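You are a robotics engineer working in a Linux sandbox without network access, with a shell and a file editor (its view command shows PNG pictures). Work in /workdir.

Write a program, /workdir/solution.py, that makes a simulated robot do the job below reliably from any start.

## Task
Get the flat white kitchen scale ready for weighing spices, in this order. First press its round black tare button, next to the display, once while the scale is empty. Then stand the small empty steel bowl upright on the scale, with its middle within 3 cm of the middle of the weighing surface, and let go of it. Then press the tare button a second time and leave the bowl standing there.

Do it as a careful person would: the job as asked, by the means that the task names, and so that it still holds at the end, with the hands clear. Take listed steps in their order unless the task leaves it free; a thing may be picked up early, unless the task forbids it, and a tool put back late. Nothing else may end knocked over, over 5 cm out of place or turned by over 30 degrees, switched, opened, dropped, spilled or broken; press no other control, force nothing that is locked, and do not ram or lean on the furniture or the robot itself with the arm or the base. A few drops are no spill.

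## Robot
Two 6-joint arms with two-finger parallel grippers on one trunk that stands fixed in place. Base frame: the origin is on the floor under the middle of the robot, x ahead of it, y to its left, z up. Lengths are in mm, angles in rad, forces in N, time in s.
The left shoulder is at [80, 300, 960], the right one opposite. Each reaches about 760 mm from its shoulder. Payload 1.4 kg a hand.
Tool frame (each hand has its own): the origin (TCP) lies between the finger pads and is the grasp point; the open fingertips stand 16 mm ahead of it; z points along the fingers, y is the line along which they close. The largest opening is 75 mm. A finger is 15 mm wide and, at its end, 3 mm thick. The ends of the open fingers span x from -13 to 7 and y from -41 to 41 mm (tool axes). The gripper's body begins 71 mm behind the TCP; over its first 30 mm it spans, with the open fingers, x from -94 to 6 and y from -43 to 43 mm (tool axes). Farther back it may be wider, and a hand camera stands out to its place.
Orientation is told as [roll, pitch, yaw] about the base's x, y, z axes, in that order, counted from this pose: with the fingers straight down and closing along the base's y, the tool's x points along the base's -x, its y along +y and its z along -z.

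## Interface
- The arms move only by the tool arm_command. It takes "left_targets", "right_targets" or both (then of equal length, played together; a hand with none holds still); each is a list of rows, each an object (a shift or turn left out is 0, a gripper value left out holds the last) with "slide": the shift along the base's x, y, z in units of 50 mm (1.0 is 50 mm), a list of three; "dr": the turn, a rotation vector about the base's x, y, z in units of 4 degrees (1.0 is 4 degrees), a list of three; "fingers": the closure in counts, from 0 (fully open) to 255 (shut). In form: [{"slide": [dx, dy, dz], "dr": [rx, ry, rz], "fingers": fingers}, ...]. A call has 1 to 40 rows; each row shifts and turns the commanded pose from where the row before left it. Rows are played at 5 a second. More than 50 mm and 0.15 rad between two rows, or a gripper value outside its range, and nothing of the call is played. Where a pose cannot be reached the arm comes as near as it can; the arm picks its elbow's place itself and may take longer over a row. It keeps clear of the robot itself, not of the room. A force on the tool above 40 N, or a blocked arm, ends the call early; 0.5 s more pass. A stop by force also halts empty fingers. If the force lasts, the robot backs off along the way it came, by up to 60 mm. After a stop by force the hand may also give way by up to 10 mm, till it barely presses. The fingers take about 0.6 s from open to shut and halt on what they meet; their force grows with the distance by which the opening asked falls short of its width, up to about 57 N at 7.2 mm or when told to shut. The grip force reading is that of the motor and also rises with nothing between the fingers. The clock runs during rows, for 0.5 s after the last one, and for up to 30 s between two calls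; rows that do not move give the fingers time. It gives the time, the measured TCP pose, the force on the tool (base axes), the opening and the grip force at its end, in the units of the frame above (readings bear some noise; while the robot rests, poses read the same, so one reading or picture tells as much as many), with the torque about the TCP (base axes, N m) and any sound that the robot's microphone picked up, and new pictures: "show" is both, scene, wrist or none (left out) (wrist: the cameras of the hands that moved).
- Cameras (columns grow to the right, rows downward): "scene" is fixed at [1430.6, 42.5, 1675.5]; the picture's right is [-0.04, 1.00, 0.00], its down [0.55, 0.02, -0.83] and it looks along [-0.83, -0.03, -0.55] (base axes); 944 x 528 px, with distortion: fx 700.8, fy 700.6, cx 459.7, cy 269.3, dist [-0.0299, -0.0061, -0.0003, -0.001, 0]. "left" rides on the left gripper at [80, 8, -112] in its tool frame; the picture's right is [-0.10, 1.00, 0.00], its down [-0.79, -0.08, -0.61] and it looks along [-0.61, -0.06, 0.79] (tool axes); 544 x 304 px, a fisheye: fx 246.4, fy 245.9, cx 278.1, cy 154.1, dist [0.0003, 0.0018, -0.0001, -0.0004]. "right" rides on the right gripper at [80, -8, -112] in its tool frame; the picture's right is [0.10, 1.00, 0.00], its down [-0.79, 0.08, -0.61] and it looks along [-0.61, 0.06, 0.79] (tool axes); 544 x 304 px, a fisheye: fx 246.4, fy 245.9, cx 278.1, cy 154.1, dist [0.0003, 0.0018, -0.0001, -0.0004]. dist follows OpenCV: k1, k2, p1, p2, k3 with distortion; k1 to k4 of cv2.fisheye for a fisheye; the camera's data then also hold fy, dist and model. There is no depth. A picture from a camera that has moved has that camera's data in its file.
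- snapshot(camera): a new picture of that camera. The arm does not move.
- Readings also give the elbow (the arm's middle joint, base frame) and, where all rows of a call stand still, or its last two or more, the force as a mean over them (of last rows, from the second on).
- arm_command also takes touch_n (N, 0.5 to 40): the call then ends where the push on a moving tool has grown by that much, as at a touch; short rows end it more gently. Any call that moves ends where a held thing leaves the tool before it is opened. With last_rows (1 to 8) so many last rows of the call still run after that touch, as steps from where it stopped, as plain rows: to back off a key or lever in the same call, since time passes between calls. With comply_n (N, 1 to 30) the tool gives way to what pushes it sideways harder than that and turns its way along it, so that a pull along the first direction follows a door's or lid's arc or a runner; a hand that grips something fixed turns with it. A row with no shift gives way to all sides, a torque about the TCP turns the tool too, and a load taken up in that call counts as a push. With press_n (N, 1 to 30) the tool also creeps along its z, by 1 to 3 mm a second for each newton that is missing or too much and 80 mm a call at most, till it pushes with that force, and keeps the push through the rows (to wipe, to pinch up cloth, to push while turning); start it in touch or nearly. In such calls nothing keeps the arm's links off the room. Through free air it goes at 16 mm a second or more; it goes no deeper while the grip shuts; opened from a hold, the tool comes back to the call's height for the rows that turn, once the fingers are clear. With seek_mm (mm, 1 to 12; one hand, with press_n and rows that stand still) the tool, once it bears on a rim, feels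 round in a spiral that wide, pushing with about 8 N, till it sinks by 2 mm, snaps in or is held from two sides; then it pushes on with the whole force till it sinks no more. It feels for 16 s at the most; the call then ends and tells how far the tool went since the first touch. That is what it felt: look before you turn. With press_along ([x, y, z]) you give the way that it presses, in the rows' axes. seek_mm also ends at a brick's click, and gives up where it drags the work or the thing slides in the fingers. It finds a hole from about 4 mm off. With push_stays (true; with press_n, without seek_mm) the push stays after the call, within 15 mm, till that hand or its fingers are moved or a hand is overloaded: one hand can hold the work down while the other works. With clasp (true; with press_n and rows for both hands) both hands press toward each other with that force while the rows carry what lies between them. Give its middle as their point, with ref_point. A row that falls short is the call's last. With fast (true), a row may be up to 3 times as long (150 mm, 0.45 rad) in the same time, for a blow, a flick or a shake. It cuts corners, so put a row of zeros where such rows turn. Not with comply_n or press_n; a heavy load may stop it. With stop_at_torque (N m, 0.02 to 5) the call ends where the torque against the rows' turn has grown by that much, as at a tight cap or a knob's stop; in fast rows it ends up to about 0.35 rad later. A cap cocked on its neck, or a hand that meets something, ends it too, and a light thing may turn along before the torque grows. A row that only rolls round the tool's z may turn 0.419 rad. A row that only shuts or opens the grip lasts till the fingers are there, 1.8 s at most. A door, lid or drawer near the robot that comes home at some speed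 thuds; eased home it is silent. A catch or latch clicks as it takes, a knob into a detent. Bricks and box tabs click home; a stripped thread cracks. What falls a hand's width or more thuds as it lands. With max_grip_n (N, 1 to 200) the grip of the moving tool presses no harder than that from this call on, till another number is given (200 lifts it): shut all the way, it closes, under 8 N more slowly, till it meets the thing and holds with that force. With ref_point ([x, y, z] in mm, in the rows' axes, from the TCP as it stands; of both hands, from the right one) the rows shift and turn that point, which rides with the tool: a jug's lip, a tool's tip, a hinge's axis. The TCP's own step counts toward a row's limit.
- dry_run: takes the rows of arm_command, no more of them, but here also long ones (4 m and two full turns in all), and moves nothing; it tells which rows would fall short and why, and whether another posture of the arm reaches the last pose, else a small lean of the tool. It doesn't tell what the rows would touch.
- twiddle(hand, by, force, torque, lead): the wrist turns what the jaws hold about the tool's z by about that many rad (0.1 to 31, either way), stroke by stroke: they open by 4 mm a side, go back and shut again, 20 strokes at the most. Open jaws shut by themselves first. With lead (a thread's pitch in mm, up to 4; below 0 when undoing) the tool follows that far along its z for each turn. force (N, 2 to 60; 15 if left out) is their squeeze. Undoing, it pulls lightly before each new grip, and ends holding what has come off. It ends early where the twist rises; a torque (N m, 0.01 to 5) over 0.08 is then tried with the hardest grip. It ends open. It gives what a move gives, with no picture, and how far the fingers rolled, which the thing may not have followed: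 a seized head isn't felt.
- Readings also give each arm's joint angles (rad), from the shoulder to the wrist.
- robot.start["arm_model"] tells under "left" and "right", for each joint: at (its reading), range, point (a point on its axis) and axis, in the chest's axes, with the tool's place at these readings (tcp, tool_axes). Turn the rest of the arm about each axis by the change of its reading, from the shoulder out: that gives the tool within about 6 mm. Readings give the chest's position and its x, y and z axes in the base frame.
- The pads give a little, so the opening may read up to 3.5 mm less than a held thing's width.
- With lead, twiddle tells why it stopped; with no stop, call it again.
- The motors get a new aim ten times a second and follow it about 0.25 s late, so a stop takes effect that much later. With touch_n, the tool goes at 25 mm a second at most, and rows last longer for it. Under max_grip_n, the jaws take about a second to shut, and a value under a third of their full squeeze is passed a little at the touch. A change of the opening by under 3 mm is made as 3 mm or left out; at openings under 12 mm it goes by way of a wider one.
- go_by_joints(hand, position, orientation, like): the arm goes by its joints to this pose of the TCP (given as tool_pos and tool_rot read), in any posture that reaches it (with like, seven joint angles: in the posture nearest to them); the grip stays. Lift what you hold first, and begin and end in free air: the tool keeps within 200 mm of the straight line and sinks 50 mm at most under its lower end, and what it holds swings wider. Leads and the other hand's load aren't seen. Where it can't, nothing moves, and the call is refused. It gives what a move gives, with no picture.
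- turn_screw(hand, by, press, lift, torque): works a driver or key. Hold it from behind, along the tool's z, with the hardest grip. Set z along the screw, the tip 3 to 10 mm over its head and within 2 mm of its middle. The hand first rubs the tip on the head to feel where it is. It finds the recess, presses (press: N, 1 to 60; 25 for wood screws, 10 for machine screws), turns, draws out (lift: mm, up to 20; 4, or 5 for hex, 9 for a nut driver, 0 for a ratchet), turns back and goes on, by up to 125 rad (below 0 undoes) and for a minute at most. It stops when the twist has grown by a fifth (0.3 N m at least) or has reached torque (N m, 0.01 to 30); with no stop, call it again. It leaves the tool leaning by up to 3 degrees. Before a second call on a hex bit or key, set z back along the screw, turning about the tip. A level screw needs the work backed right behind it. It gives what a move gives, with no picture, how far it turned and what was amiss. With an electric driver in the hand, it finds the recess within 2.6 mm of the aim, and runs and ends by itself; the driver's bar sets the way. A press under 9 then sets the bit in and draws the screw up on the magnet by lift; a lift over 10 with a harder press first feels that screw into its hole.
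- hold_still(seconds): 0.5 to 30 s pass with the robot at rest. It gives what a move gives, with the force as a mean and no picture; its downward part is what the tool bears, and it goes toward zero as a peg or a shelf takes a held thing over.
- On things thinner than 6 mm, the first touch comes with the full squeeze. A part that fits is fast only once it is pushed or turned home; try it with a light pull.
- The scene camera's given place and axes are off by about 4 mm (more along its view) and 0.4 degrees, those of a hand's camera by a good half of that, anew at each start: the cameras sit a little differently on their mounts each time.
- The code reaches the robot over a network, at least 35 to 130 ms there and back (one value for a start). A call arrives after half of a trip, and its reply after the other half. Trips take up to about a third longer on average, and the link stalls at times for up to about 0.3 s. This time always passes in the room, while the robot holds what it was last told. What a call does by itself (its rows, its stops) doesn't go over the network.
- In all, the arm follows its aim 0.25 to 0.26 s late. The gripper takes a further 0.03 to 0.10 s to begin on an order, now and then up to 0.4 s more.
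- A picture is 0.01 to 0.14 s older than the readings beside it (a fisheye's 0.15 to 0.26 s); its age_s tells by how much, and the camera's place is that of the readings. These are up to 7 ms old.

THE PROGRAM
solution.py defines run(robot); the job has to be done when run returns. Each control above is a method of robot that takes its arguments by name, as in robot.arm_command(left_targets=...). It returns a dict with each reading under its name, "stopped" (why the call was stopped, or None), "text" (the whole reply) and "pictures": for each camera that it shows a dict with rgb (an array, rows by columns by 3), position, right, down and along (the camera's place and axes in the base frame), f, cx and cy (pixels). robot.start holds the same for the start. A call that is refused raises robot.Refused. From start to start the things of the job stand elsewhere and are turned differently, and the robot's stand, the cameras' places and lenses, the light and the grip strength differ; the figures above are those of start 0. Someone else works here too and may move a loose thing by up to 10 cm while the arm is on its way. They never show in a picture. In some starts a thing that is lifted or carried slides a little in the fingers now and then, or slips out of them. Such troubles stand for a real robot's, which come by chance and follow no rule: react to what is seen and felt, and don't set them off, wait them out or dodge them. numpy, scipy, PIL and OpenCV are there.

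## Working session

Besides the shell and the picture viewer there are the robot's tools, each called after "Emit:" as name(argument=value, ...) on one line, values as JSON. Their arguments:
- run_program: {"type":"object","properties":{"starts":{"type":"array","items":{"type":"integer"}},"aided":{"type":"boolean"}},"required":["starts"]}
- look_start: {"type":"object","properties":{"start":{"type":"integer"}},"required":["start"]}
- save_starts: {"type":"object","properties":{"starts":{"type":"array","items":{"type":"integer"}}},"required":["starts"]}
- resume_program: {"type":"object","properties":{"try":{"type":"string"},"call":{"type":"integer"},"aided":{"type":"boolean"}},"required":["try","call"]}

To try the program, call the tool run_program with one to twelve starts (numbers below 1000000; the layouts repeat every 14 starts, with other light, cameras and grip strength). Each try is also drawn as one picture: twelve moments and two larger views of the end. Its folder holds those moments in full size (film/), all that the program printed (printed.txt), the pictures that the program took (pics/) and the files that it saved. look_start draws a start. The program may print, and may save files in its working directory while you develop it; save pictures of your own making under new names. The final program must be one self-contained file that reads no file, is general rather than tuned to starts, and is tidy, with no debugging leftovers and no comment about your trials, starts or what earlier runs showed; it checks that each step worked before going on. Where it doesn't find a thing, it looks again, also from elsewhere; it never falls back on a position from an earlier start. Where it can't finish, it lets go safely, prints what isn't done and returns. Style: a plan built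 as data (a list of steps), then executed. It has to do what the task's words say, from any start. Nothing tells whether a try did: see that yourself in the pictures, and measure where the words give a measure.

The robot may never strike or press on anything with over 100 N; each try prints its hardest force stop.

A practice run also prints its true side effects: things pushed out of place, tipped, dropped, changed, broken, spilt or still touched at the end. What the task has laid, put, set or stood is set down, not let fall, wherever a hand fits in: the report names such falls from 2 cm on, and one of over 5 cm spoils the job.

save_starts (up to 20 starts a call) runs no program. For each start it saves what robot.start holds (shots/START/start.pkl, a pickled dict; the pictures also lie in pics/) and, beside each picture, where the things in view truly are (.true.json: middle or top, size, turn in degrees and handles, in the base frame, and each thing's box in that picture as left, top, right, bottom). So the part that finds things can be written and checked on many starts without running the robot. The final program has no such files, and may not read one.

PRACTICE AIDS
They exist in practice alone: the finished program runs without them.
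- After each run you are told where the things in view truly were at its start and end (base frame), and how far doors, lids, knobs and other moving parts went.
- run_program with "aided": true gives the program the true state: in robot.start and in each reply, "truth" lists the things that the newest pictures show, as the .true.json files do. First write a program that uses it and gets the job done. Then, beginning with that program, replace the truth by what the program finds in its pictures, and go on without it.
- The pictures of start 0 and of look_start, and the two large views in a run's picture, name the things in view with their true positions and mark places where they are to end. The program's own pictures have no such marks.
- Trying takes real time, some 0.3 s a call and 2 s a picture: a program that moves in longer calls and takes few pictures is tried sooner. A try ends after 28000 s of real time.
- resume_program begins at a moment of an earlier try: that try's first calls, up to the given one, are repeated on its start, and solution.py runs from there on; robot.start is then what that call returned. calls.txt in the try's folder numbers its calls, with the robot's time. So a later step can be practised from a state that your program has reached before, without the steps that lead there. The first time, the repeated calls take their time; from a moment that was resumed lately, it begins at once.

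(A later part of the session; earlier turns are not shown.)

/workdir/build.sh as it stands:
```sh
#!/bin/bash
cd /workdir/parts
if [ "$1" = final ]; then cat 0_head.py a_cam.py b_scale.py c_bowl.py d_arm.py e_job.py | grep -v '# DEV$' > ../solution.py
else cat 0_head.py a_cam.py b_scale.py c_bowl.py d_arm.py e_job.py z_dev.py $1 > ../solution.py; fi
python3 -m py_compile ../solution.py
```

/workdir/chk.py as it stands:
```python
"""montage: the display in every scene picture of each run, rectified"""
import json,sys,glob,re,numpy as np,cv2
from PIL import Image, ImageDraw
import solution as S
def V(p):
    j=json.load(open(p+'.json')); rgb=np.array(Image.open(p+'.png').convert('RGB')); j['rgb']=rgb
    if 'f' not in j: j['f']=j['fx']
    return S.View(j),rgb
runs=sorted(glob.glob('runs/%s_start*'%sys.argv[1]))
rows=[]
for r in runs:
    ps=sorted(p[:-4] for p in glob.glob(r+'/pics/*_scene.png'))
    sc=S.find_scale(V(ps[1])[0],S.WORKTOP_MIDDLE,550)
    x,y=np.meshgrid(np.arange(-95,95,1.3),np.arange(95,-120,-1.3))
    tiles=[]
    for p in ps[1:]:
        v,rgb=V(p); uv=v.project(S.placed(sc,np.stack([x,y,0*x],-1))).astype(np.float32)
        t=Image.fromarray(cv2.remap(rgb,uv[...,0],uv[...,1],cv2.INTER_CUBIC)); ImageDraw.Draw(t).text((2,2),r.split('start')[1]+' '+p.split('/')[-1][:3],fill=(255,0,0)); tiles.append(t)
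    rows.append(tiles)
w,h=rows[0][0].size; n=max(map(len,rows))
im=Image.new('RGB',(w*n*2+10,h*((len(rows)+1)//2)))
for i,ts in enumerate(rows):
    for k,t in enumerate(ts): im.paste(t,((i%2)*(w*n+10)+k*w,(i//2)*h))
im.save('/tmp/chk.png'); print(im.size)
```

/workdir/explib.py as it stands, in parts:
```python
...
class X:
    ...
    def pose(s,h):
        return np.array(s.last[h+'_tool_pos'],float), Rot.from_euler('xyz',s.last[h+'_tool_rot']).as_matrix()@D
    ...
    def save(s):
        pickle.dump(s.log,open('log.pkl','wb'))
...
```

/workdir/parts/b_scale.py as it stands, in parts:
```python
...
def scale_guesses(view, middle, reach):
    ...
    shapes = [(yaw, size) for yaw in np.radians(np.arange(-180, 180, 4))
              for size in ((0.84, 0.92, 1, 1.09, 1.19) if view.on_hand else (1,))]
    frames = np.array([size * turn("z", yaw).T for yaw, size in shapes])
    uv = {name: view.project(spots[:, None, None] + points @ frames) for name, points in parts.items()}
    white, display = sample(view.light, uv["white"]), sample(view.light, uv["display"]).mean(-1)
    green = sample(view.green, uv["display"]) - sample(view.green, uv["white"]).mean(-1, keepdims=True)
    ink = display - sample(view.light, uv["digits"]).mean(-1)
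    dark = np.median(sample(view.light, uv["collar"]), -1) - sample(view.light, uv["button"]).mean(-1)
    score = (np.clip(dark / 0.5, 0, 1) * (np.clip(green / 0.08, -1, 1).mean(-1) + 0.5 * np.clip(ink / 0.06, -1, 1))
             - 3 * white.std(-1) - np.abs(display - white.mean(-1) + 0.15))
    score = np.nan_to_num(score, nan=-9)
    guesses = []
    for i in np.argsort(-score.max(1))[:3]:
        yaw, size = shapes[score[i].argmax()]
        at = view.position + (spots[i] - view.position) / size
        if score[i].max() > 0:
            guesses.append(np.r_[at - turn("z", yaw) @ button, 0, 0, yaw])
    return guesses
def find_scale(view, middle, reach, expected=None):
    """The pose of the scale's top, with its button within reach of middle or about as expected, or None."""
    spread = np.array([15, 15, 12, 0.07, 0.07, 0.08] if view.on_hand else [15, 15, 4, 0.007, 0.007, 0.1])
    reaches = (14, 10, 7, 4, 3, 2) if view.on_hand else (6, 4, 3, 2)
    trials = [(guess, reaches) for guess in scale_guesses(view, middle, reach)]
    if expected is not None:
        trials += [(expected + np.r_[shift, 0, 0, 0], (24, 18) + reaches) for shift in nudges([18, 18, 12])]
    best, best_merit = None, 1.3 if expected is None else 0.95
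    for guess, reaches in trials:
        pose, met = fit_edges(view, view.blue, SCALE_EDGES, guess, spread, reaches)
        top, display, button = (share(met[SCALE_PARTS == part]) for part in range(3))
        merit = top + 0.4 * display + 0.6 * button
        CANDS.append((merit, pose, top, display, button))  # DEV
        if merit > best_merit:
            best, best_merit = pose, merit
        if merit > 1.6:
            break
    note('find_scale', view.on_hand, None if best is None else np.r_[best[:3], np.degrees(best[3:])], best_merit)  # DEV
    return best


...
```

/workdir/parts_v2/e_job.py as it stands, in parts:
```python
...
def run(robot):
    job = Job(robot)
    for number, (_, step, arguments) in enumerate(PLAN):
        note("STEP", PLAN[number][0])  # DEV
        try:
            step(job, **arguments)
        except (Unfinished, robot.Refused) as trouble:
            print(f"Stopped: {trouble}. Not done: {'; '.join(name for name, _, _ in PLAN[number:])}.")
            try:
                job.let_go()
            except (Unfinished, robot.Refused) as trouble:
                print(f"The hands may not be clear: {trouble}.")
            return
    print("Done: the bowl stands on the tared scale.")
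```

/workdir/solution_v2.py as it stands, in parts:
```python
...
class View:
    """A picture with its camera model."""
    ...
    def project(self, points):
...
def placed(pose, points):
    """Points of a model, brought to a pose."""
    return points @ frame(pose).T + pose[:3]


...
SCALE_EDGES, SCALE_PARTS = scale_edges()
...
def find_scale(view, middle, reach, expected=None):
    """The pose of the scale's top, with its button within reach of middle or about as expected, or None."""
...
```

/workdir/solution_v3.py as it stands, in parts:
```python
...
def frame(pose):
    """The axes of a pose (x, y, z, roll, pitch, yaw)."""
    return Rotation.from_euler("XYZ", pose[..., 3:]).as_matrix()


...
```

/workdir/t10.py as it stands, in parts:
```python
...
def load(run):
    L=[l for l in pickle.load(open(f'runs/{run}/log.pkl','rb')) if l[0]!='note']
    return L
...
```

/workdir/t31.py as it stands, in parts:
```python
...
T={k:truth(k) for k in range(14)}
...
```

```bash
cd /workdir && python3 - <<'E'
import json,numpy as np
from PIL import Image, ImageDraw
import solution_v2 as A, solution_v3 as B
from t31 import T
np.set_printoptions(precision=2,suppress=True)
L=['026_start104/pics/078_right','027_start113/pics/074_right','027_start3115/pics/048_left','027_start3115/pics/081_right','027_start4116/pics/051_right','027_start8120/pics/088_right','026_start108/pics/038_right','026_start110/pics/049_left','027_start3115/pics/043_left','027_start9121/pics/049_left','026_start111/pics/029_left','027_start11123/pics/059_left']
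im=Image.new('RGB',(544*3,304*4))
for i,p in enumerate(L):
    n=int(p.split('start')[1].split('/')[0]); p='runs/'+p
    j=json.load(open(p+'.json')); img=Image.open(p+'.png').convert('RGB'); j['rgb']=np.array(img)
    true=np.r_[T[n%14],0,0,0]; D=ImageDraw.Draw(img); D.text((4,4),p[5:],fill=(255,0,0))
    res=[]
    for S,c in ((A,(255,0,0)),(B,(0,0,255))):
        v=S.View(j); s=S.find_scale(v,S.placed(true,S.BUTTON_AT),200); res.append(None if s is None else s-true)
        if s is not None:
            for u in v.project(S.placed(s,S.SCALE_EDGES[0][:,0])): D.ellipse([u[0]-1,u[1]-1,u[0]+1,u[1]+1],fill=c)
    s=B.find_scale(B.View(j),B.placed(true,B.BUTTON_AT),130,true)
    print(p[5:],res,'with expected',None if s is None else s-true)
    im.paste(img,((i%3)*544,(i//3)*304))
im.save('/tmp/w.png')
E
```

```text
026_start104/pics/078_right [array([ 6.05, -1.86,  4.29,  0.05, -0.01, -0.01]), None] with expected [ 5.91 -1.9   4.17  0.05 -0.01 -0.01]
027_start113/pics/074_right [array([ 1.66,  0.28, -3.6 , -0.01,  0.  ,  0.02]), None] with expected [ 1.63  0.3  -3.5  -0.    0.    0.02]
027_start3115/pics/048_left [array([  3.74, -10.03,   6.48,  -0.04,   0.  ,  -0.  ]), None] with expected [ 0.81 -3.2   6.35 -0.05  0.    0.01]
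027_start3115/pics/081_right [array([-4.4 , -0.42, -1.4 , -0.03, -0.04,  0.06]), None] with expected [-4.89 -0.47 -1.48 -0.03 -0.04  0.07]
027_start4116/pics/051_right [array([ 13.78, -11.77, -13.93,   0.  ,  -0.01,   0.04]), None] with expected [ 3.36 -3.45 -5.72 -0.    0.04 -0.02]
027_start8120/pics/088_right [array([  6.  ,  -6.41, -12.15,   0.02,  -0.01,   0.01]), None] with expected [ 5.95 -2.78 -5.87  0.01  0.05 -0.02]
026_start108/pics/038_right [array([51.25, -8.52,  3.09,  0.03, -0.08,  0.05]), array([51.25, -8.52,  3.09,  0.03, -0.08,  0.05])] with expected [-2.11  6.61 11.85  0.04 -0.06  0.1 ]
026_start110/pics/049_left [array([ -7.04, -25.74, -14.39,  -0.  ,   0.02,   0.27]), array([ -7.04, -25.74, -14.39,  -0.  ,   0.02,   0.27])] with expected [-2.37  4.4  -8.52 -0.01  0.05  0.  ]
027_start3115/pics/043_left [None, array([ 204.18, -124.89,   -6.83,   -0.02,    0.18,   -2.28])] with expected [ 6.91  8.85  8.38 -0.03 -0.03 -0.01]
027_start9121/pics/049_left [None, None] with expected [-2.77 16.11 11.9  -0.05 -0.   -0.  ]
026_start111/pics/029_left [None, None] with expected [-14.65  13.93  14.86   0.    -0.05  -0.01]
027_start11123/pics/059_left [None, None] with expected [-6.98  5.73 11.31 -0.05  0.    0.02]
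```

View /tmp/w.png

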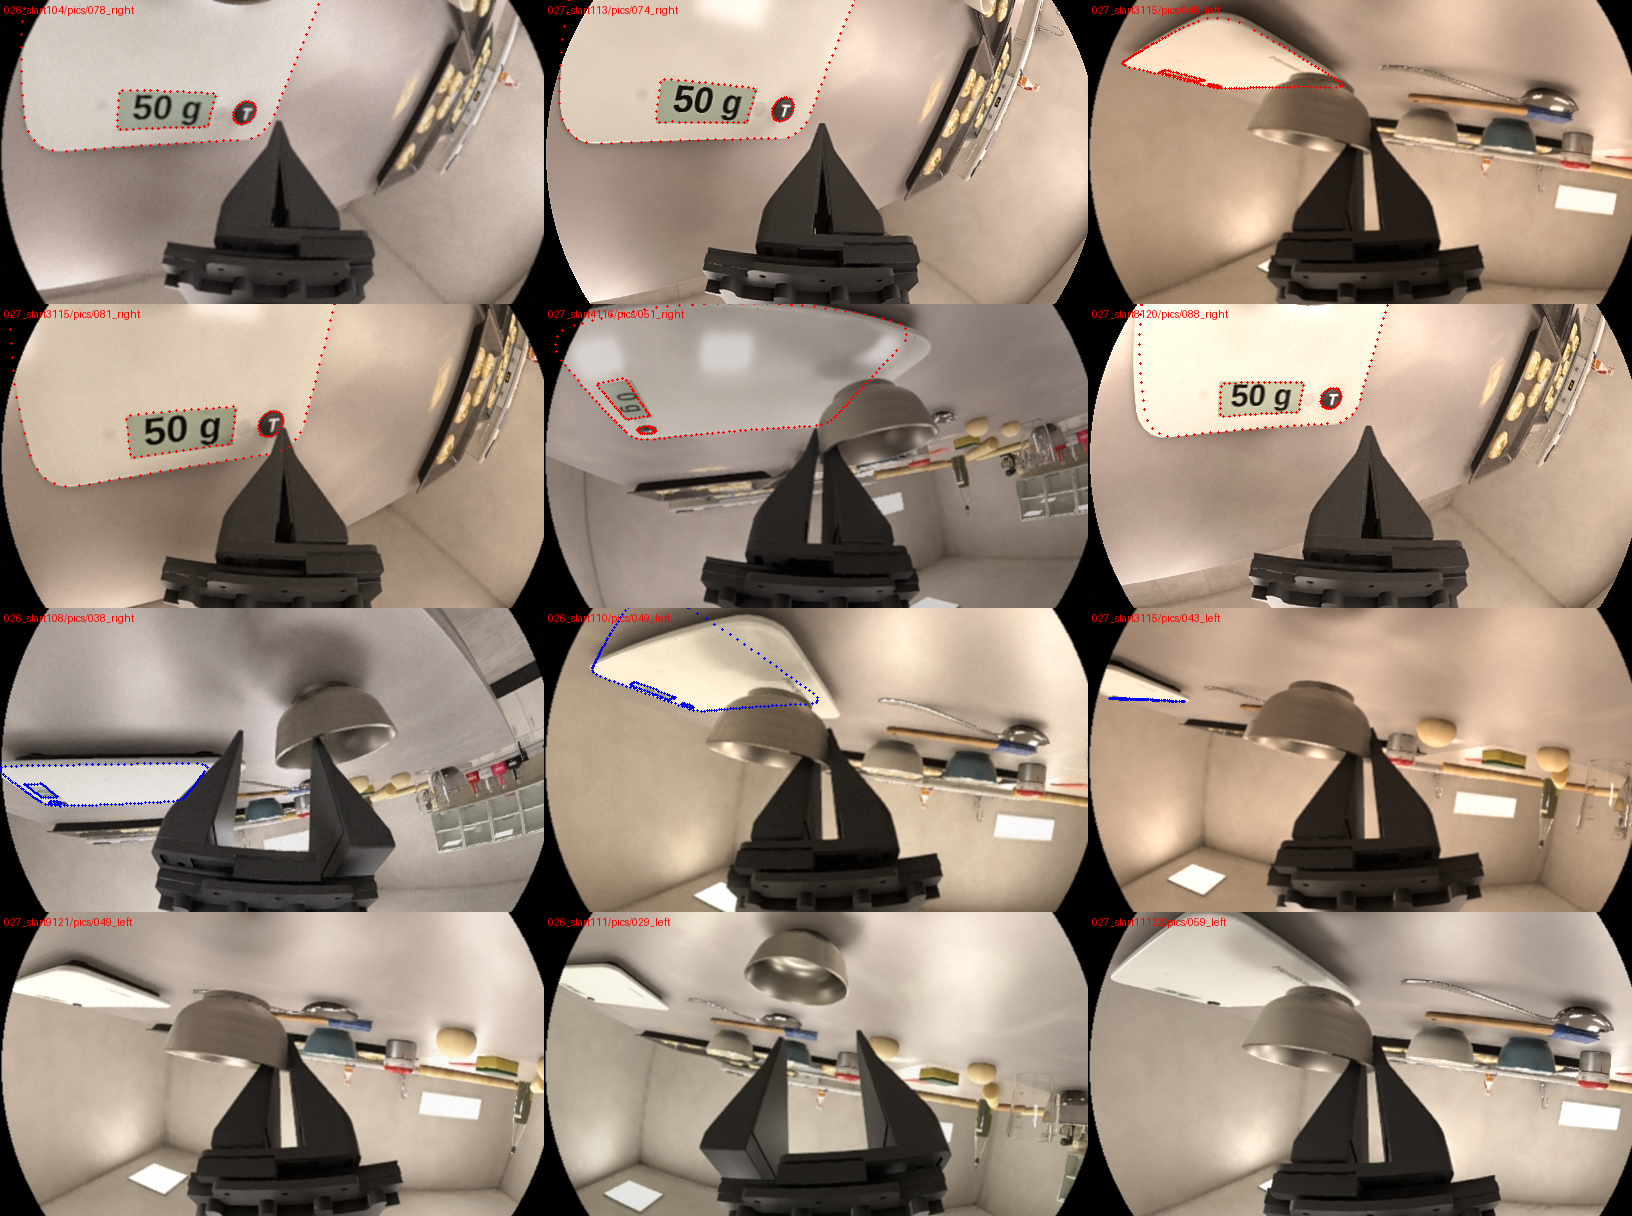

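```bash
cd /workdir && sed -i 's/0.5 \* np.clip(ink \/ 0.06, -1, 1))/0.5 * np.clip(ink \/ 0.06, 0, 1))/; s/- 3 \* white.std(-1)/- 2 * white.std(-1)/' parts/b_scale.py && ./build.sh final && cp solution.py solution_v3.py && cp solution_v2.py solution.py && diff solution_v2.py solution_v3.py; OMP_NUM_THREADS=1 timeout 570 python3 t31.py 1
```

```text
234c234
<     """Likely poses of the scale: a dark round spot on white with a green display beside it."""
---
>     """Likely poses of the scale: a dark round spot on white beside the display, known by its green or its digits."""
247a248
>              "digits": np.array([[x, y, 0] for x in range(-12, 13, 3) for y in (-4, 0, 4)]) + DISPLAY_AT - button,
254c255
<     white = sample(view.light, uv["white"])
---
>     white, display = sample(view.light, uv["white"]), sample(view.light, uv["display"]).mean(-1)
255a257
>     ink = display - sample(view.light, uv["digits"]).mean(-1)
257,258c259,260
<     score = (np.minimum(dark / 0.5, 1) * np.clip(green / 0.08, -1, 1).mean(-1) * (dark > 0)
<              - 2 * white.std(-1) - np.abs(sample(view.light, uv["display"]).mean(-1) - white.mean(-1) + 0.15))
---
>     score = (np.clip(dark / 0.5, 0, 1) * (np.clip(green / 0.08, -1, 1).mean(-1) + 0.5 * np.clip(ink / 0.06, 0, 1))
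>              - 2 * white.std(-1) - np.abs(display - white.mean(-1) + 0.15))
gain 1.0 old Counter({(0, 'ok'): 88, (1, 'ok'): 2, (-1, 'none'): 1}) 
         new Counter({(0, 'ok'): 91})
   new misses []
```

```bash
cd /workdir && time OMP_NUM_THREADS=1 timeout 575 python3 t32.py
```

```text
578 Counter({('ok', 'ok'): 315, ('none', 'none'): 254, ('none', 'ok'): 4, ('none', 'WRONG'): 3, ('WRONG', 'WRONG'): 2})
[('runs/026_start108/pics/038_right', ('WRONG', 'WRONG'), np.float64(1.3053776683087026)), ('runs/026_start110/pics/049_left', ('WRONG', 'WRONG'), np.float64(1.3587837837837837)), ('runs/027_start2114/pics/043_right', ('none', 'WRONG'), 0), ('runs/027_start3115/pics/043_left', ('none', 'WRONG'), np.float64(0.8340597255851493)), ('runs/027_start9121/pics/047_left', ('none', 'WRONG'), 0)]
highest merit of a wrong guess [('026_start110/pics/049_left', np.float64(1.36)), ('026_start108/pics/038_right', np.float64(1.31)), ('027_start9121/pics/049_left', np.float64(1.28)), ('026_start111/pics/029_left', np.float64(1.27)), ('027_start11123/pics/059_left', np.float64(1.2)), ('026_start109/pics/029_left', np.float64(1.17)), ('027_start9121/pics/052_left', np.float64(1.07)), ('026_start100/pics/044_left', np.float64(1.01))]
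real	5m31.455s
user	9m49.411s
sys	0m45.470s
```

```bash
cd /workdir && cat > t33.py <<'E'
import json,glob,numpy as np
from PIL import Image
from multiprocessing import Pool
import solution_v3 as B
from t31 import T
def V(p):
    j=json.load(open(p+'.json')); j['rgb']=np.array(Image.open(p+'.png').convert('RGB')); return B.View(j)
def h(v,s): return float((v.position-s[:3])@B.frame(s)[:,2])
def one(a):
    n,p=a; true=np.r_[T[n%14],0,0,0]; v=V(p)
    s=B.find_scale(v,B.placed(true,B.BUTTON_AT),130,true)
    return p[5:],None if s is None else (round(h(v,s)),(B.placed(s,B.RIM_ON_PAN)-B.placed(true,B.RIM_ON_PAN)).round().tolist())
if __name__=='__main__':
    for p in ['027_start2114/pics/043_right','027_start3115/pics/043_left','027_start9121/pics/047_left']:
        n=int(p.split('start')[1].split('/')[0]); true=np.r_[T[n%14],0,0,0]; v=V('runs/'+p)
        s=B.find_scale(v,B.placed(true,B.BUTTON_AT),200); print(p,'camera over fitted top',round(h(v,s),1))
    pics=[]
    for r in sorted(glob.glob('runs/02[67]_start*')):
        n=int(r.split('start')[1]); pan=T[n%14]+[0,18,0]
        for p in sorted(glob.glob(r+'/pics/*.json')):
            j=json.load(open(p))
            if 'scene' not in p and j['position'][2]<1000 and np.hypot(*(np.array(j['position'])-pan)[:2])<175 and abs(j['down'][2])>.8: pics.append((n,p[:-5]))
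    with Pool(2) as P:
        for r in sorted(P.map(one,pics),key=lambda r:r[1][0] if r[1] else -99): print(r)
E
OMP_NUM_THREADS=1 python3 t33.py
```

```text
027_start2114/pics/043_right camera over fitted top 25.2
027_start3115/pics/043_left camera over fitted top 0.9
027_start9121/pics/047_left camera over fitted top 1.3
('026_start102/pics/056_left', (38, [12.0, 2.0, -15.0]))
('026_start102/pics/053_left', (43, [6.0, 4.0, -17.0]))
('026_start103/pics/045_right', (43, [-14.0, 9.0, 6.0]))
('027_start11123/pics/064_left', (45, [-8.0, 3.0, 10.0]))
('026_start105/pics/052_left', (48, [-3.0, -1.0, 6.0]))
('027_start11123/pics/061_left', (48, [-6.0, 2.0, 9.0]))
('026_start105/pics/050_left', (49, [-3.0, -2.0, 5.0]))
('027_start5117/pics/052_left', (49, [-2.0, -4.0, 6.0]))
('027_start9121/pics/057_left', (49, [1.0, -2.0, 7.0]))
('027_start9121/pics/054_left', (51, [0.0, -1.0, 7.0]))
('027_start7119/pics/051_left', (52, [-3.0, -0.0, 7.0]))
('026_start109/pics/052_left', (53, [-1.0, 1.0, -12.0]))
('027_start3115/pics/050_left', (53, [-1.0, -4.0, 5.0]))
('026_start103/pics/047_right', (55, [8.0, -4.0, -7.0]))
('026_start107/pics/050_left', (56, [-3.0, 4.0, -8.0]))
('027_start6118/pics/064_right', (60, [6.0, -1.0, -8.0]))
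('027_start3115/pics/053_left', (61, [-1.0, -5.0, 5.0]))
('026_start111/pics/048_left', (62, [-7.0, -7.0, 13.0]))
('027_start6118/pics/062_right', (62, [-1.0, -4.0, -8.0]))
('026_start101/pics/048_left', (63, [-2.0, -3.0, -3.0]))
('026_start102/pics/083_right', (64, [7.0, 5.0, 7.0]))
('026_start110/pics/052_left', (64, [1.0, 1.0, -7.0]))
('027_start113/pics/050_left', (70, [-3.0, -1.0, -2.0]))
('026_start106/pics/042_left', (71, [-5.0, -0.0, 7.0]))
('026_start104/pics/052_left', (72, [-2.0, -10.0, 19.0]))
('026_start100/pics/049_left', (77, [-3.0, -7.0, 14.0]))
('027_start10122/pics/052_right', (77, [12.0, -1.0, -9.0]))
('027_start112/pics/050_right', (77, [7.0, -2.0, -7.0]))
('027_start2114/pics/052_right', (79, [-1.0, -4.0, -7.0]))
('027_start8120/pics/061_right', (79, [-1.0, -5.0, -7.0]))
('027_start8120/pics/066_right', (80, [6.0, -1.0, -7.0]))
('027_start4116/pics/051_right', (81, [5.0, -3.0, -6.0]))
('027_start2114/pics/054_right', (82, [5.0, -1.0, -7.0]))
('027_start10122/pics/049_right', (84, [11.0, -2.0, -10.0]))
('027_start112/pics/047_right', (85, [4.0, -5.0, -10.0]))
```

```bash
cd /workdir && python3 - <<'E'
p='parts/b_scale.py'
s=open(p).read()
old="        merit = top + 0.4 * display + 0.6 * button\n"
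assert s.count(old)==1
s=s.replace(old,"""        edge_on = (view.position - pose[:3]) @ frame(pose)[:, 2] < 30  # then any straight edge would fit
        merit = 0 if edge_on else top + 0.4 * display + 0.6 * button
""")
open(p,'w').write(s)
s=open('chk.py').read()
s=s.replace("sc=S.find_scale(V(ps[1])[0],S.WORKTOP_MIDDLE,550)","sc=np.r_[T[int(r.split('start')[1])%14],0,0,0]").replace("import solution as S","import solution as S\nfrom t31 import T")
open('chk.py','w').write(s)
E
./build.sh final && diff solution_v2.py solution.py; awk 'length>120' solution.py; rm -f /tmp/chk.png; python3 chk.py 027 && cp /tmp/chk.png /tmp/chk027.png
```

```text
234c234
<     """Likely poses of the scale: a dark round spot on white with a green display beside it."""
---
>     """Likely poses of the scale: a dark round spot on white beside the display, known by its green or its digits."""
247a248
>              "digits": np.array([[x, y, 0] for x in range(-12, 13, 3) for y in (-4, 0, 4)]) + DISPLAY_AT - button,
254c255
<     white = sample(view.light, uv["white"])
---
>     white, display = sample(view.light, uv["white"]), sample(view.light, uv["display"]).mean(-1)
255a257
>     ink = display - sample(view.light, uv["digits"]).mean(-1)
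257,258c259,260
<     score = (np.minimum(dark / 0.5, 1) * np.clip(green / 0.08, -1, 1).mean(-1) * (dark > 0)
<              - 2 * white.std(-1) - np.abs(sample(view.light, uv["display"]).mean(-1) - white.mean(-1) + 0.15))
---
>     score = (np.clip(dark / 0.5, 0, 1) * (np.clip(green / 0.08, -1, 1).mean(-1) + 0.5 * np.clip(ink / 0.06, 0, 1))
>              - 2 * white.std(-1) - np.abs(display - white.mean(-1) + 0.15))
280c282,283
<         merit = top + 0.4 * display + 0.6 * button
---
>         edge_on = (view.position - pose[:3]) @ frame(pose)[:, 2] < 30  # then any straight edge would fit
>         merit = 0 if edge_on else top + 0.4 * display + 0.6 * button
(1480, 996)
```

View /tmp/chk027.png

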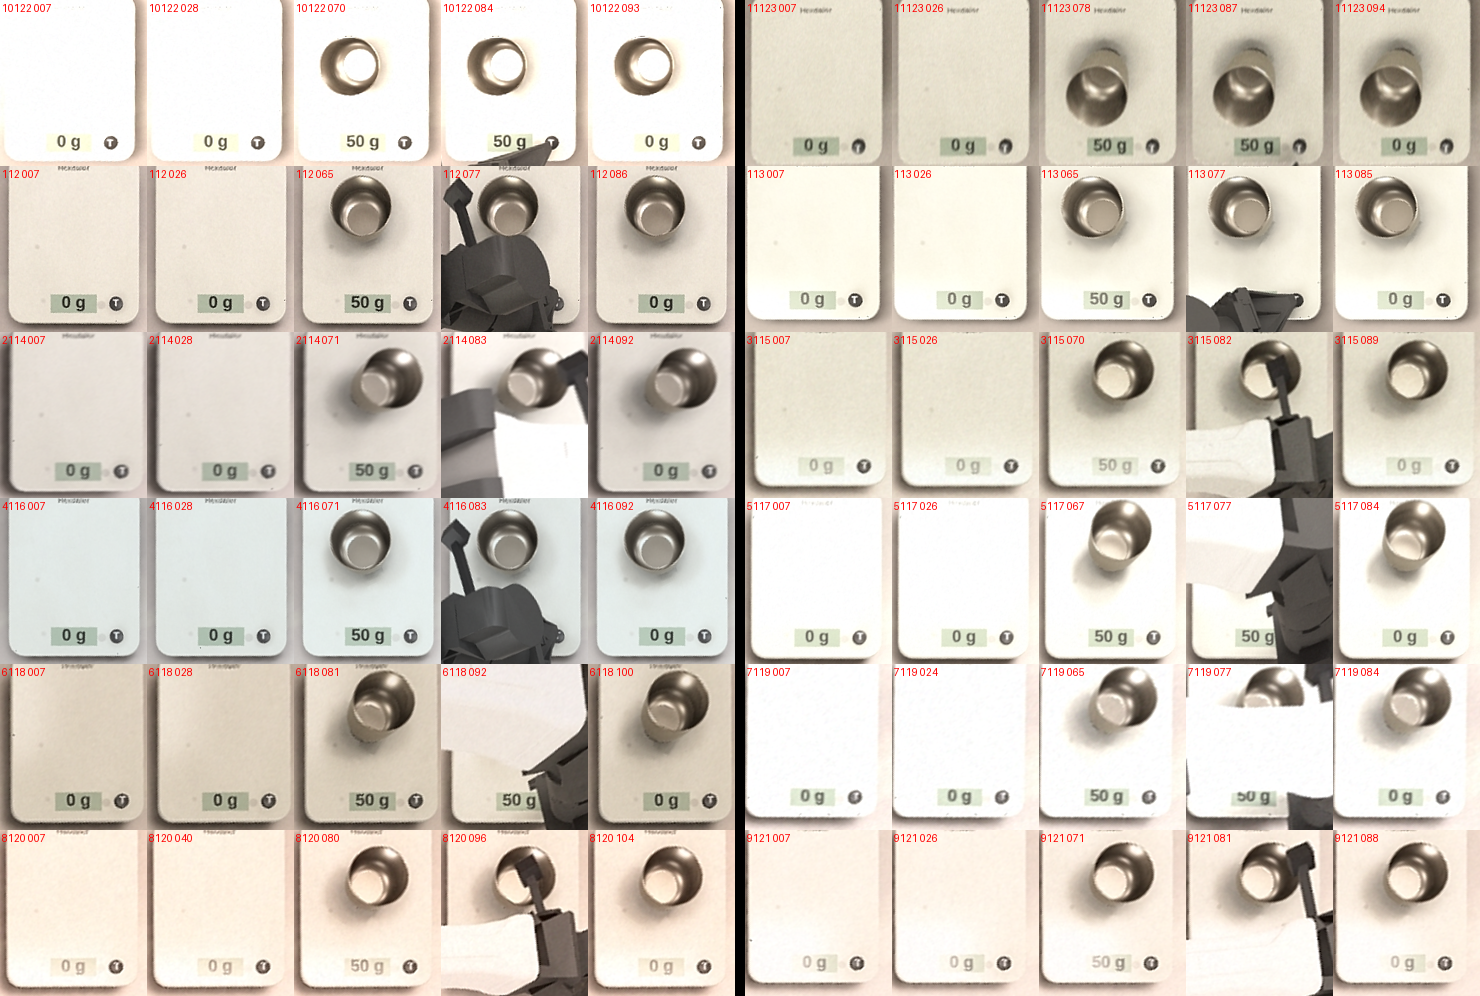

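Emit:
run_program(starts=[200,201,202,203,204,205,206,207,208,209,210,211], aided=false)

```text
start 200: the program ran to its end; ended at 133 s after 79 calls; force stops 0; side effects: none; picture: runs/028_start200/film.png
truly, at the start (base frame, mm): kitchen scale tare button middle [655.0, -176.0, 919.0], slid to -0.0 (shut 0.0, open 2.0); small steel bowl middle [567.0, 261.0, 918.0], turned 56.0 degrees; kitchen scale pan top [600.0, -72.0, 918.0], turned 0.0 degrees; kitchen scale middle [600.0, -90.0, 909.0], turned 0.0 degrees; spoon middle [665.0, 150.0, 909.0], turned 86.0 degrees; small dough ball middle [698.0, 379.0, 914.0]
truly, at the end (base frame, mm): kitchen scale tare button middle [655.0, -176.0, 919.0], slid to -0.0 (shut 0.0, open 2.0); small steel bowl middle [586.0, -76.0, 936.0], turned 7.0 degrees; kitchen scale pan top [600.0, -72.0, 918.0], turned 0.0 degrees
truly, parts that move: kitchen scale tare button slides from 0 (shut) to 2 (open) mm: -0 at the start, -0 to 2 on the way, -0 at the end; dial turns from 0 (shut) to 355 (open) degrees: 0 at the start, 0 to 0 on the way, 0 at the end
Done: the bowl stands on the tared scale.

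start 201: the program ran to its end; ended at 132 s after 71 calls; force stops 0; side effects: none; picture: runs/028_start201/film.png
truly, at the start (base frame, mm): kitchen scale tare button middle [655.0, -176.0, 919.0], slid to -0.0 (shut 0.0, open 2.0); small steel bowl middle [507.0, 151.0, 918.0], turned -146.0 degrees; kitchen scale pan top [600.0, -72.0, 918.0], turned 0.0 degrees; kitchen scale middle [600.0, -90.0, 909.0], turned 0.0 degrees; spoon middle [665.0, 150.0, 909.0], turned 86.0 degrees; small dough ball middle [698.0, 379.0, 914.0]
truly, at the end (base frame, mm): kitchen scale tare button middle [655.0, -176.0, 919.0], slid to -0.0 (shut 0.0, open 2.0); small steel bowl middle [608.0, -73.0, 936.0], turned 179.0 degrees; kitchen scale pan top [601.0, -72.0, 918.0], turned 0.0 degrees
truly, parts that move: kitchen scale tare button slides from 0 (shut) to 2 (open) mm: -0 at the start, -0 to 2 on the way, -0 at the end; dial turns from 0 (shut) to 355 (open) degrees: 0 at the start, 0 to 0 on the way, 0 at the end
Done: the bowl stands on the tared scale.

start 202: the program ran to its end; ended at 116 s after 64 calls; force stops 0; side effects: none; picture: runs/028_start202/film.png
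truly, at the start (base frame, mm): kitchen scale tare button middle [655.0, -126.0, 919.0], slid to -0.0 (shut 0.0, open 2.0); small steel bowl middle [530.0, 319.0, 918.0], turned 85.0 degrees; kitchen scale pan top [600.0, -22.0, 918.0], turned 0.0 degrees; spoon middle [665.0, 200.0, 909.0], turned 86.0 degrees; kitchen scale middle [600.0, -40.0, 909.0], turned 0.0 degrees; small dough ball middle [698.0, 429.0, 914.0]; pastry brush middle [755.0, 220.0, 906.0], turned 94.0 degrees
truly, at the end (base frame, mm): kitchen scale tare button middle [655.0, -126.0, 919.0], slid to -0.0 (shut 0.0, open 2.0); small steel bowl middle [600.0, -22.0, 936.0], turned 44.0 degrees; kitchen scale pan top [600.0, -22.0, 918.0], turned 0.0 degrees
truly, parts that move: kitchen scale tare button slides from 0 (shut) to 2 (open) mm: -0 at the start, -0 to 2 on the way, -0 at the end; dial turns from 0 (shut) to 355 (open) degrees: 0 at the start, 0 to 0 on the way, 0 at the end
Done: the bowl stands on the tared scale.

start 203: the program ran to its end; ended at 117 s after 66 calls; force stops 0; side effects: none; picture: runs/028_start203/film.png
truly, at the start (base frame, mm): kitchen scale tare button middle [655.0, -176.0, 919.0], slid to -0.0 (shut 0.0, open 2.0); small steel bowl middle [534.0, 253.0, 918.0], turned -1.0 degrees; kitchen scale pan top [600.0, -72.0, 918.0], turned 0.0 degrees; kitchen scale middle [600.0, -90.0, 909.0], turned 0.0 degrees; spoon middle [665.0, 150.0, 909.0], turned 86.0 degrees; small dough ball middle [698.0, 379.0, 914.0]
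truly, at the end (base frame, mm): kitchen scale tare button middle [655.0, -176.0, 919.0], slid to -0.0 (shut 0.0, open 2.0); small steel bowl middle [604.0, -68.0, 936.0], turned -44.0 degrees; kitchen scale pan top [600.0, -72.0, 918.0], turned 0.0 degrees
truly, parts that move: kitchen scale tare button slides from 0 (shut) to 2 (open) mm: -0 at the start, -0 to 2 on the way, -0 at the end; dial turns from 0 (shut) to 355 (open) degrees: 0 at the start, 0 to 0 on the way, 0 at the end
Done: the bowl stands on the tared scale.

start 204: the program ran to its end; ended at 107 s after 61 calls; force stops 0; side effects: none; picture: runs/028_start204/film.png
truly, at the start (base frame, mm): kitchen scale tare button middle [605.0, -176.0, 919.0], slid to -0.0 (shut 0.0, open 2.0); small steel bowl middle [414.0, 81.0, 918.0], turned -16.0 degrees; kitchen scale pan top [550.0, -72.0, 918.0], turned 0.0 degrees; spoon middle [615.0, 150.0, 909.0], turned 86.0 degrees; small dough ball middle [648.0, 379.0, 914.0]; pastry brush middle [705.0, 170.0, 906.0], turned 94.0 degrees
truly, at the end (base frame, mm): kitchen scale tare button middle [605.0, -176.0, 919.0], slid to -0.0 (shut 0.0, open 2.0); small steel bowl middle [555.0, -81.0, 936.0], turned -35.0 degrees; kitchen scale pan top [550.0, -72.0, 918.0], turned 0.0 degrees
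truly, parts that move: kitchen scale tare button slides from 0 (shut) to 2 (open) mm: -0 at the start, -0 to 2 on the way, -0 at the end
Done: the bowl stands on the tared scale.

start 205: the program ran to its end; ended at 127 s after 71 calls; force stops 0; side effects: none; picture: runs/028_start205/film.png
truly, at the start (base frame, mm): kitchen scale tare button middle [655.0, -126.0, 919.0], slid to -0.0 (shut 0.0, open 2.0); small steel bowl middle [547.0, 211.0, 918.0], turned 34.0 degrees; kitchen scale pan top [600.0, -22.0, 918.0], turned 0.0 degrees; spoon middle [665.0, 200.0, 909.0], turned 86.0 degrees; kitchen scale middle [600.0, -40.0, 909.0], turned 0.0 degrees; small dough ball middle [698.0, 429.0, 914.0]
truly, at the end (base frame, mm): kitchen scale tare button middle [655.0, -126.0, 919.0], slid to -0.0 (shut 0.0, open 2.0); small steel bowl middle [604.0, -28.0, 936.0], turned -2.0 degrees; kitchen scale pan top [600.0, -22.0, 918.0], turned 0.0 degrees
truly, parts that move: kitchen scale tare button slides from 0 (shut) to 2 (open) mm: -0 at the start, -0 to 2 on the way, -0 at the end; dial turns from 0 (shut) to 355 (open) degrees: 0 at the start, 0 to 0 on the way, 0 at the end
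Done: the bowl stands on the tared scale.

start 206: the program ran to its end; ended at 111 s after 63 calls; force stops 0; side effects: none; picture: runs/028_start206/film.png
truly, at the start (base frame, mm): kitchen scale tare button middle [655.0, -176.0, 919.0], slid to -0.0 (shut 0.0, open 2.0); small steel bowl middle [437.0, 34.0, 918.0], turned -46.0 degrees; kitchen scale pan top [600.0, -72.0, 918.0], turned 0.0 degrees; kitchen scale middle [600.0, -90.0, 909.0], turned 0.0 degrees; spoon middle [665.0, 150.0, 909.0], turned 86.0 degrees; small dough ball middle [698.0, 379.0, 914.0]
truly, at the end (base frame, mm): kitchen scale tare button middle [655.0, -176.0, 919.0], slid to -0.0 (shut 0.0, open 2.0); small steel bowl middle [596.0, -74.0, 936.0], turned -60.0 degrees; kitchen scale pan top [600.0, -72.0, 918.0], turned 0.0 degrees
truly, parts that move: kitchen scale tare button slides from 0 (shut) to 2 (open) mm: -0 at the start, -0 to 1.9 on the way, -0 at the end
Done: the bowl stands on the tared scale.

start 207: the program ran to its end; ended at 120 s after 68 calls; force stops 0; side effects: none; picture: runs/028_start207/film.png
truly, at the start (base frame, mm): kitchen scale tare button middle [655.0, -126.0, 919.0], slid to -0.0 (shut 0.0, open 2.0); small steel bowl middle [393.0, 195.0, 918.0], turned 33.0 degrees; kitchen scale pan top [600.0, -22.0, 918.0], turned 0.0 degrees; spoon middle [665.0, 200.0, 909.0], turned 86.0 degrees; kitchen scale middle [600.0, -40.0, 909.0], turned 0.0 degrees; small dough ball middle [698.0, 429.0, 914.0]
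truly, at the end (base frame, mm): kitchen scale tare button middle [655.0, -126.0, 919.0], slid to -0.0 (shut 0.0, open 2.0); small steel bowl middle [595.0, -29.0, 936.0], turned 17.0 degrees; kitchen scale pan top [600.0, -22.0, 918.0], turned 0.0 degrees
truly, parts that move: kitchen scale tare button slides from 0 (shut) to 2 (open) mm: -0 at the start, -0 to 2 on the way, -0 at the end
Done: the bowl stands on the tared scale.

start 208: the program ran to its end; ended at 124 s after 67 calls; force stops 0; side effects: none; picture: runs/028_start208/film.png
truly, at the start (base frame, mm): kitchen scale tare button middle [655.0, -76.0, 919.0], slid to -0.0 (shut 0.0, open 2.0); small steel bowl middle [524.0, 255.0, 918.0], turned 56.0 degrees; kitchen scale pan top [600.0, 28.0, 918.0], turned 0.0 degrees; spoon middle [665.0, 250.0, 909.0], turned 86.0 degrees; kitchen scale middle [600.0, 10.0, 909.0], turned 0.0 degrees; small dough ball middle [698.0, 479.0, 914.0]
truly, at the end (base frame, mm): kitchen scale tare button middle [655.0, -76.0, 919.0], slid to -0.0 (shut 0.0, open 2.0); small steel bowl middle [601.0, 22.0, 936.0], turned 29.0 degrees; kitchen scale pan top [600.0, 28.0, 918.0], turned 0.0 degrees
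truly, parts that move: kitchen scale tare button slides from 0 (shut) to 2 (open) mm: -0 at the start, -0 to 2 on the way, -0 at the end; dial turns from 0 (shut) to 355 (open) degrees: 0 at the start, 0 to 0 on the way, 0 at the end
Done: the bowl stands on the tared scale.

start 209: the program ran to its end; ended at 120 s after 68 calls; force stops 0; side effects: none; picture: runs/028_start209/film.png
truly, at the start (base frame, mm): kitchen scale tare button middle [655.0, -126.0, 919.0], slid to -0.0 (shut 0.0, open 2.0); small steel bowl middle [479.0, 289.0, 918.0], turned 80.0 degrees; kitchen scale pan top [600.0, -22.0, 918.0], turned 0.0 degrees; spoon middle [665.0, 200.0, 909.0], turned 86.0 degrees; kitchen scale middle [600.0, -40.0, 909.0], turned 0.0 degrees; small dough ball middle [698.0, 429.0, 914.0]
truly, at the end (base frame, mm): kitchen scale tare button middle [655.0, -126.0, 919.0], slid to -0.0 (shut 0.0, open 2.0); small steel bowl middle [600.0, -22.0, 936.0], turned 29.0 degrees; kitchen scale pan top [600.0, -22.0, 918.0], turned 0.0 degrees
truly, parts that move: kitchen scale tare button slides from 0 (shut) to 2 (open) mm: -0 at the start, -0 to 2 on the way, -0 at the end; dial turns from 0 (shut) to 355 (open) degrees: 0 at the start, 0 to 0 on the way, 0 at the end
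Done: the bowl stands on the tared scale.

start 210: the program ran to its end; ended at 139 s after 77 calls; force stops 0; side effects: none; picture: runs/028_start210/film.png
truly, at the start (base frame, mm): kitchen scale tare button middle [655.0, -176.0, 919.0], slid to -0.0 (shut 0.0, open 2.0); small steel bowl middle [450.0, 122.0, 918.0], turned -20.0 degrees; kitchen scale pan top [600.0, -72.0, 918.0], turned 0.0 degrees; kitchen scale middle [600.0, -90.0, 909.0], turned 0.0 degrees; spoon middle [665.0, 150.0, 909.0], turned 86.0 degrees; small dough ball middle [698.0, 379.0, 914.0]
truly, at the end (base frame, mm): kitchen scale tare button middle [655.0, -176.0, 919.0], slid to -0.0 (shut 0.0, open 2.0); small steel bowl middle [603.0, -76.0, 936.0], turned -36.0 degrees; kitchen scale pan top [600.0, -72.0, 918.0], turned 0.0 degrees
truly, parts that move: kitchen scale tare button slides from 0 (shut) to 2 (open) mm: -0 at the start, -0 to 2 on the way, -0 at the end
Done: the bowl stands on the tared scale.

start 211: the program ran to its end; ended at 120 s after 67 calls; force stops 0; side effects: none; picture: runs/028_start211/film.png
truly, at the start (base frame, mm): kitchen scale tare button middle [655.0, -76.0, 919.0], slid to -0.0 (shut 0.0, open 2.0); small steel bowl middle [470.0, 318.0, 918.0], turned -125.0 degrees; kitchen scale pan top [600.0, 28.0, 918.0], turned 0.0 degrees; spoon middle [665.0, 250.0, 909.0], turned 86.0 degrees; kitchen scale middle [600.0, 10.0, 909.0], turned 0.0 degrees; small dough ball middle [698.0, 479.0, 914.0]
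truly, at the end (base frame, mm): kitchen scale tare button middle [655.0, -76.0, 919.0], slid to -0.0 (shut 0.0, open 2.0); small steel bowl middle [594.0, 34.0, 936.0], turned -157.0 degrees; kitchen scale pan top [600.0, 28.0, 918.0], turned 0.0 degrees
truly, parts that move: kitchen scale tare button slides from 0 (shut) to 2 (open) mm: -0 at the start, -0 to 2 on the way, -0 at the end; dial turns from 0 (shut) to 355 (open) degrees: 0 at the start, 0 to 0 on the way, 0 at the end
Done: the bowl stands on the tared scale.
```

```bash
cd /workdir && python3 - <<'E'
p='parts/e_job.py'
s=open(p).read()
old='    print("Done: the bowl stands on the tared scale.")'
assert s.count(old)==1
s=s.replace(old,'    print(f"Done: the bowl stands on the scale, and the tare button clicked {job.link.clicks} times.")')
open(p,'w').write(s)
E
./build.sh final && diff runs/028_start200/solution.py solution.py; rm -f /tmp/chk.png; python3 chk.py 028 && cp /tmp/chk.png /tmp/chk028.png; for s in 200 201 210; do echo $s; ls runs/028_start$s/pics | grep png | sed 's/.png//' | tr '\n' ' '; echo; done
```

```text
934c934
<     print("Done: the bowl stands on the tared scale.")
---
>     print(f"Done: the bowl stands on the scale, and the tare button clicked {job.link.clicks} times.")
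(2068, 996)
200
000_left 000_right 000_scene 007_scene 010_right 011_right 013_right 016_right 018_right 023_right 027_scene 030_left 032_left 035_left 037_left 040_left 042_left 046_left 048_left 051_left 053_left 056_left 058_left 059_scene 061_left 062_scene 076_scene 078_right 079_right 082_right 084_right 086_right 089_right 090_scene 094_right 097_scene 
201
000_left 000_right 000_scene 007_scene 010_right 011_right 013_right 016_right 018_right 023_right 028_scene 031_right 033_right 036_right 038_right 041_right 044_right 047_right 049_right 052_right 070_scene 073_right 074_right 076_right 079_right 081_right 082_scene 087_right 091_scene 
210
000_left 000_right 000_scene 007_scene 010_right 011_right 013_right 016_right 018_right 023_right 028_scene 031_right 033_right 038_right 041_right 044_right 046_right 049_right 051_right 055_right 057_right 060_right 075_scene 077_right 078_right 081_right 083_right 085_right 088_right 089_scene 093_right 098_scene 
```

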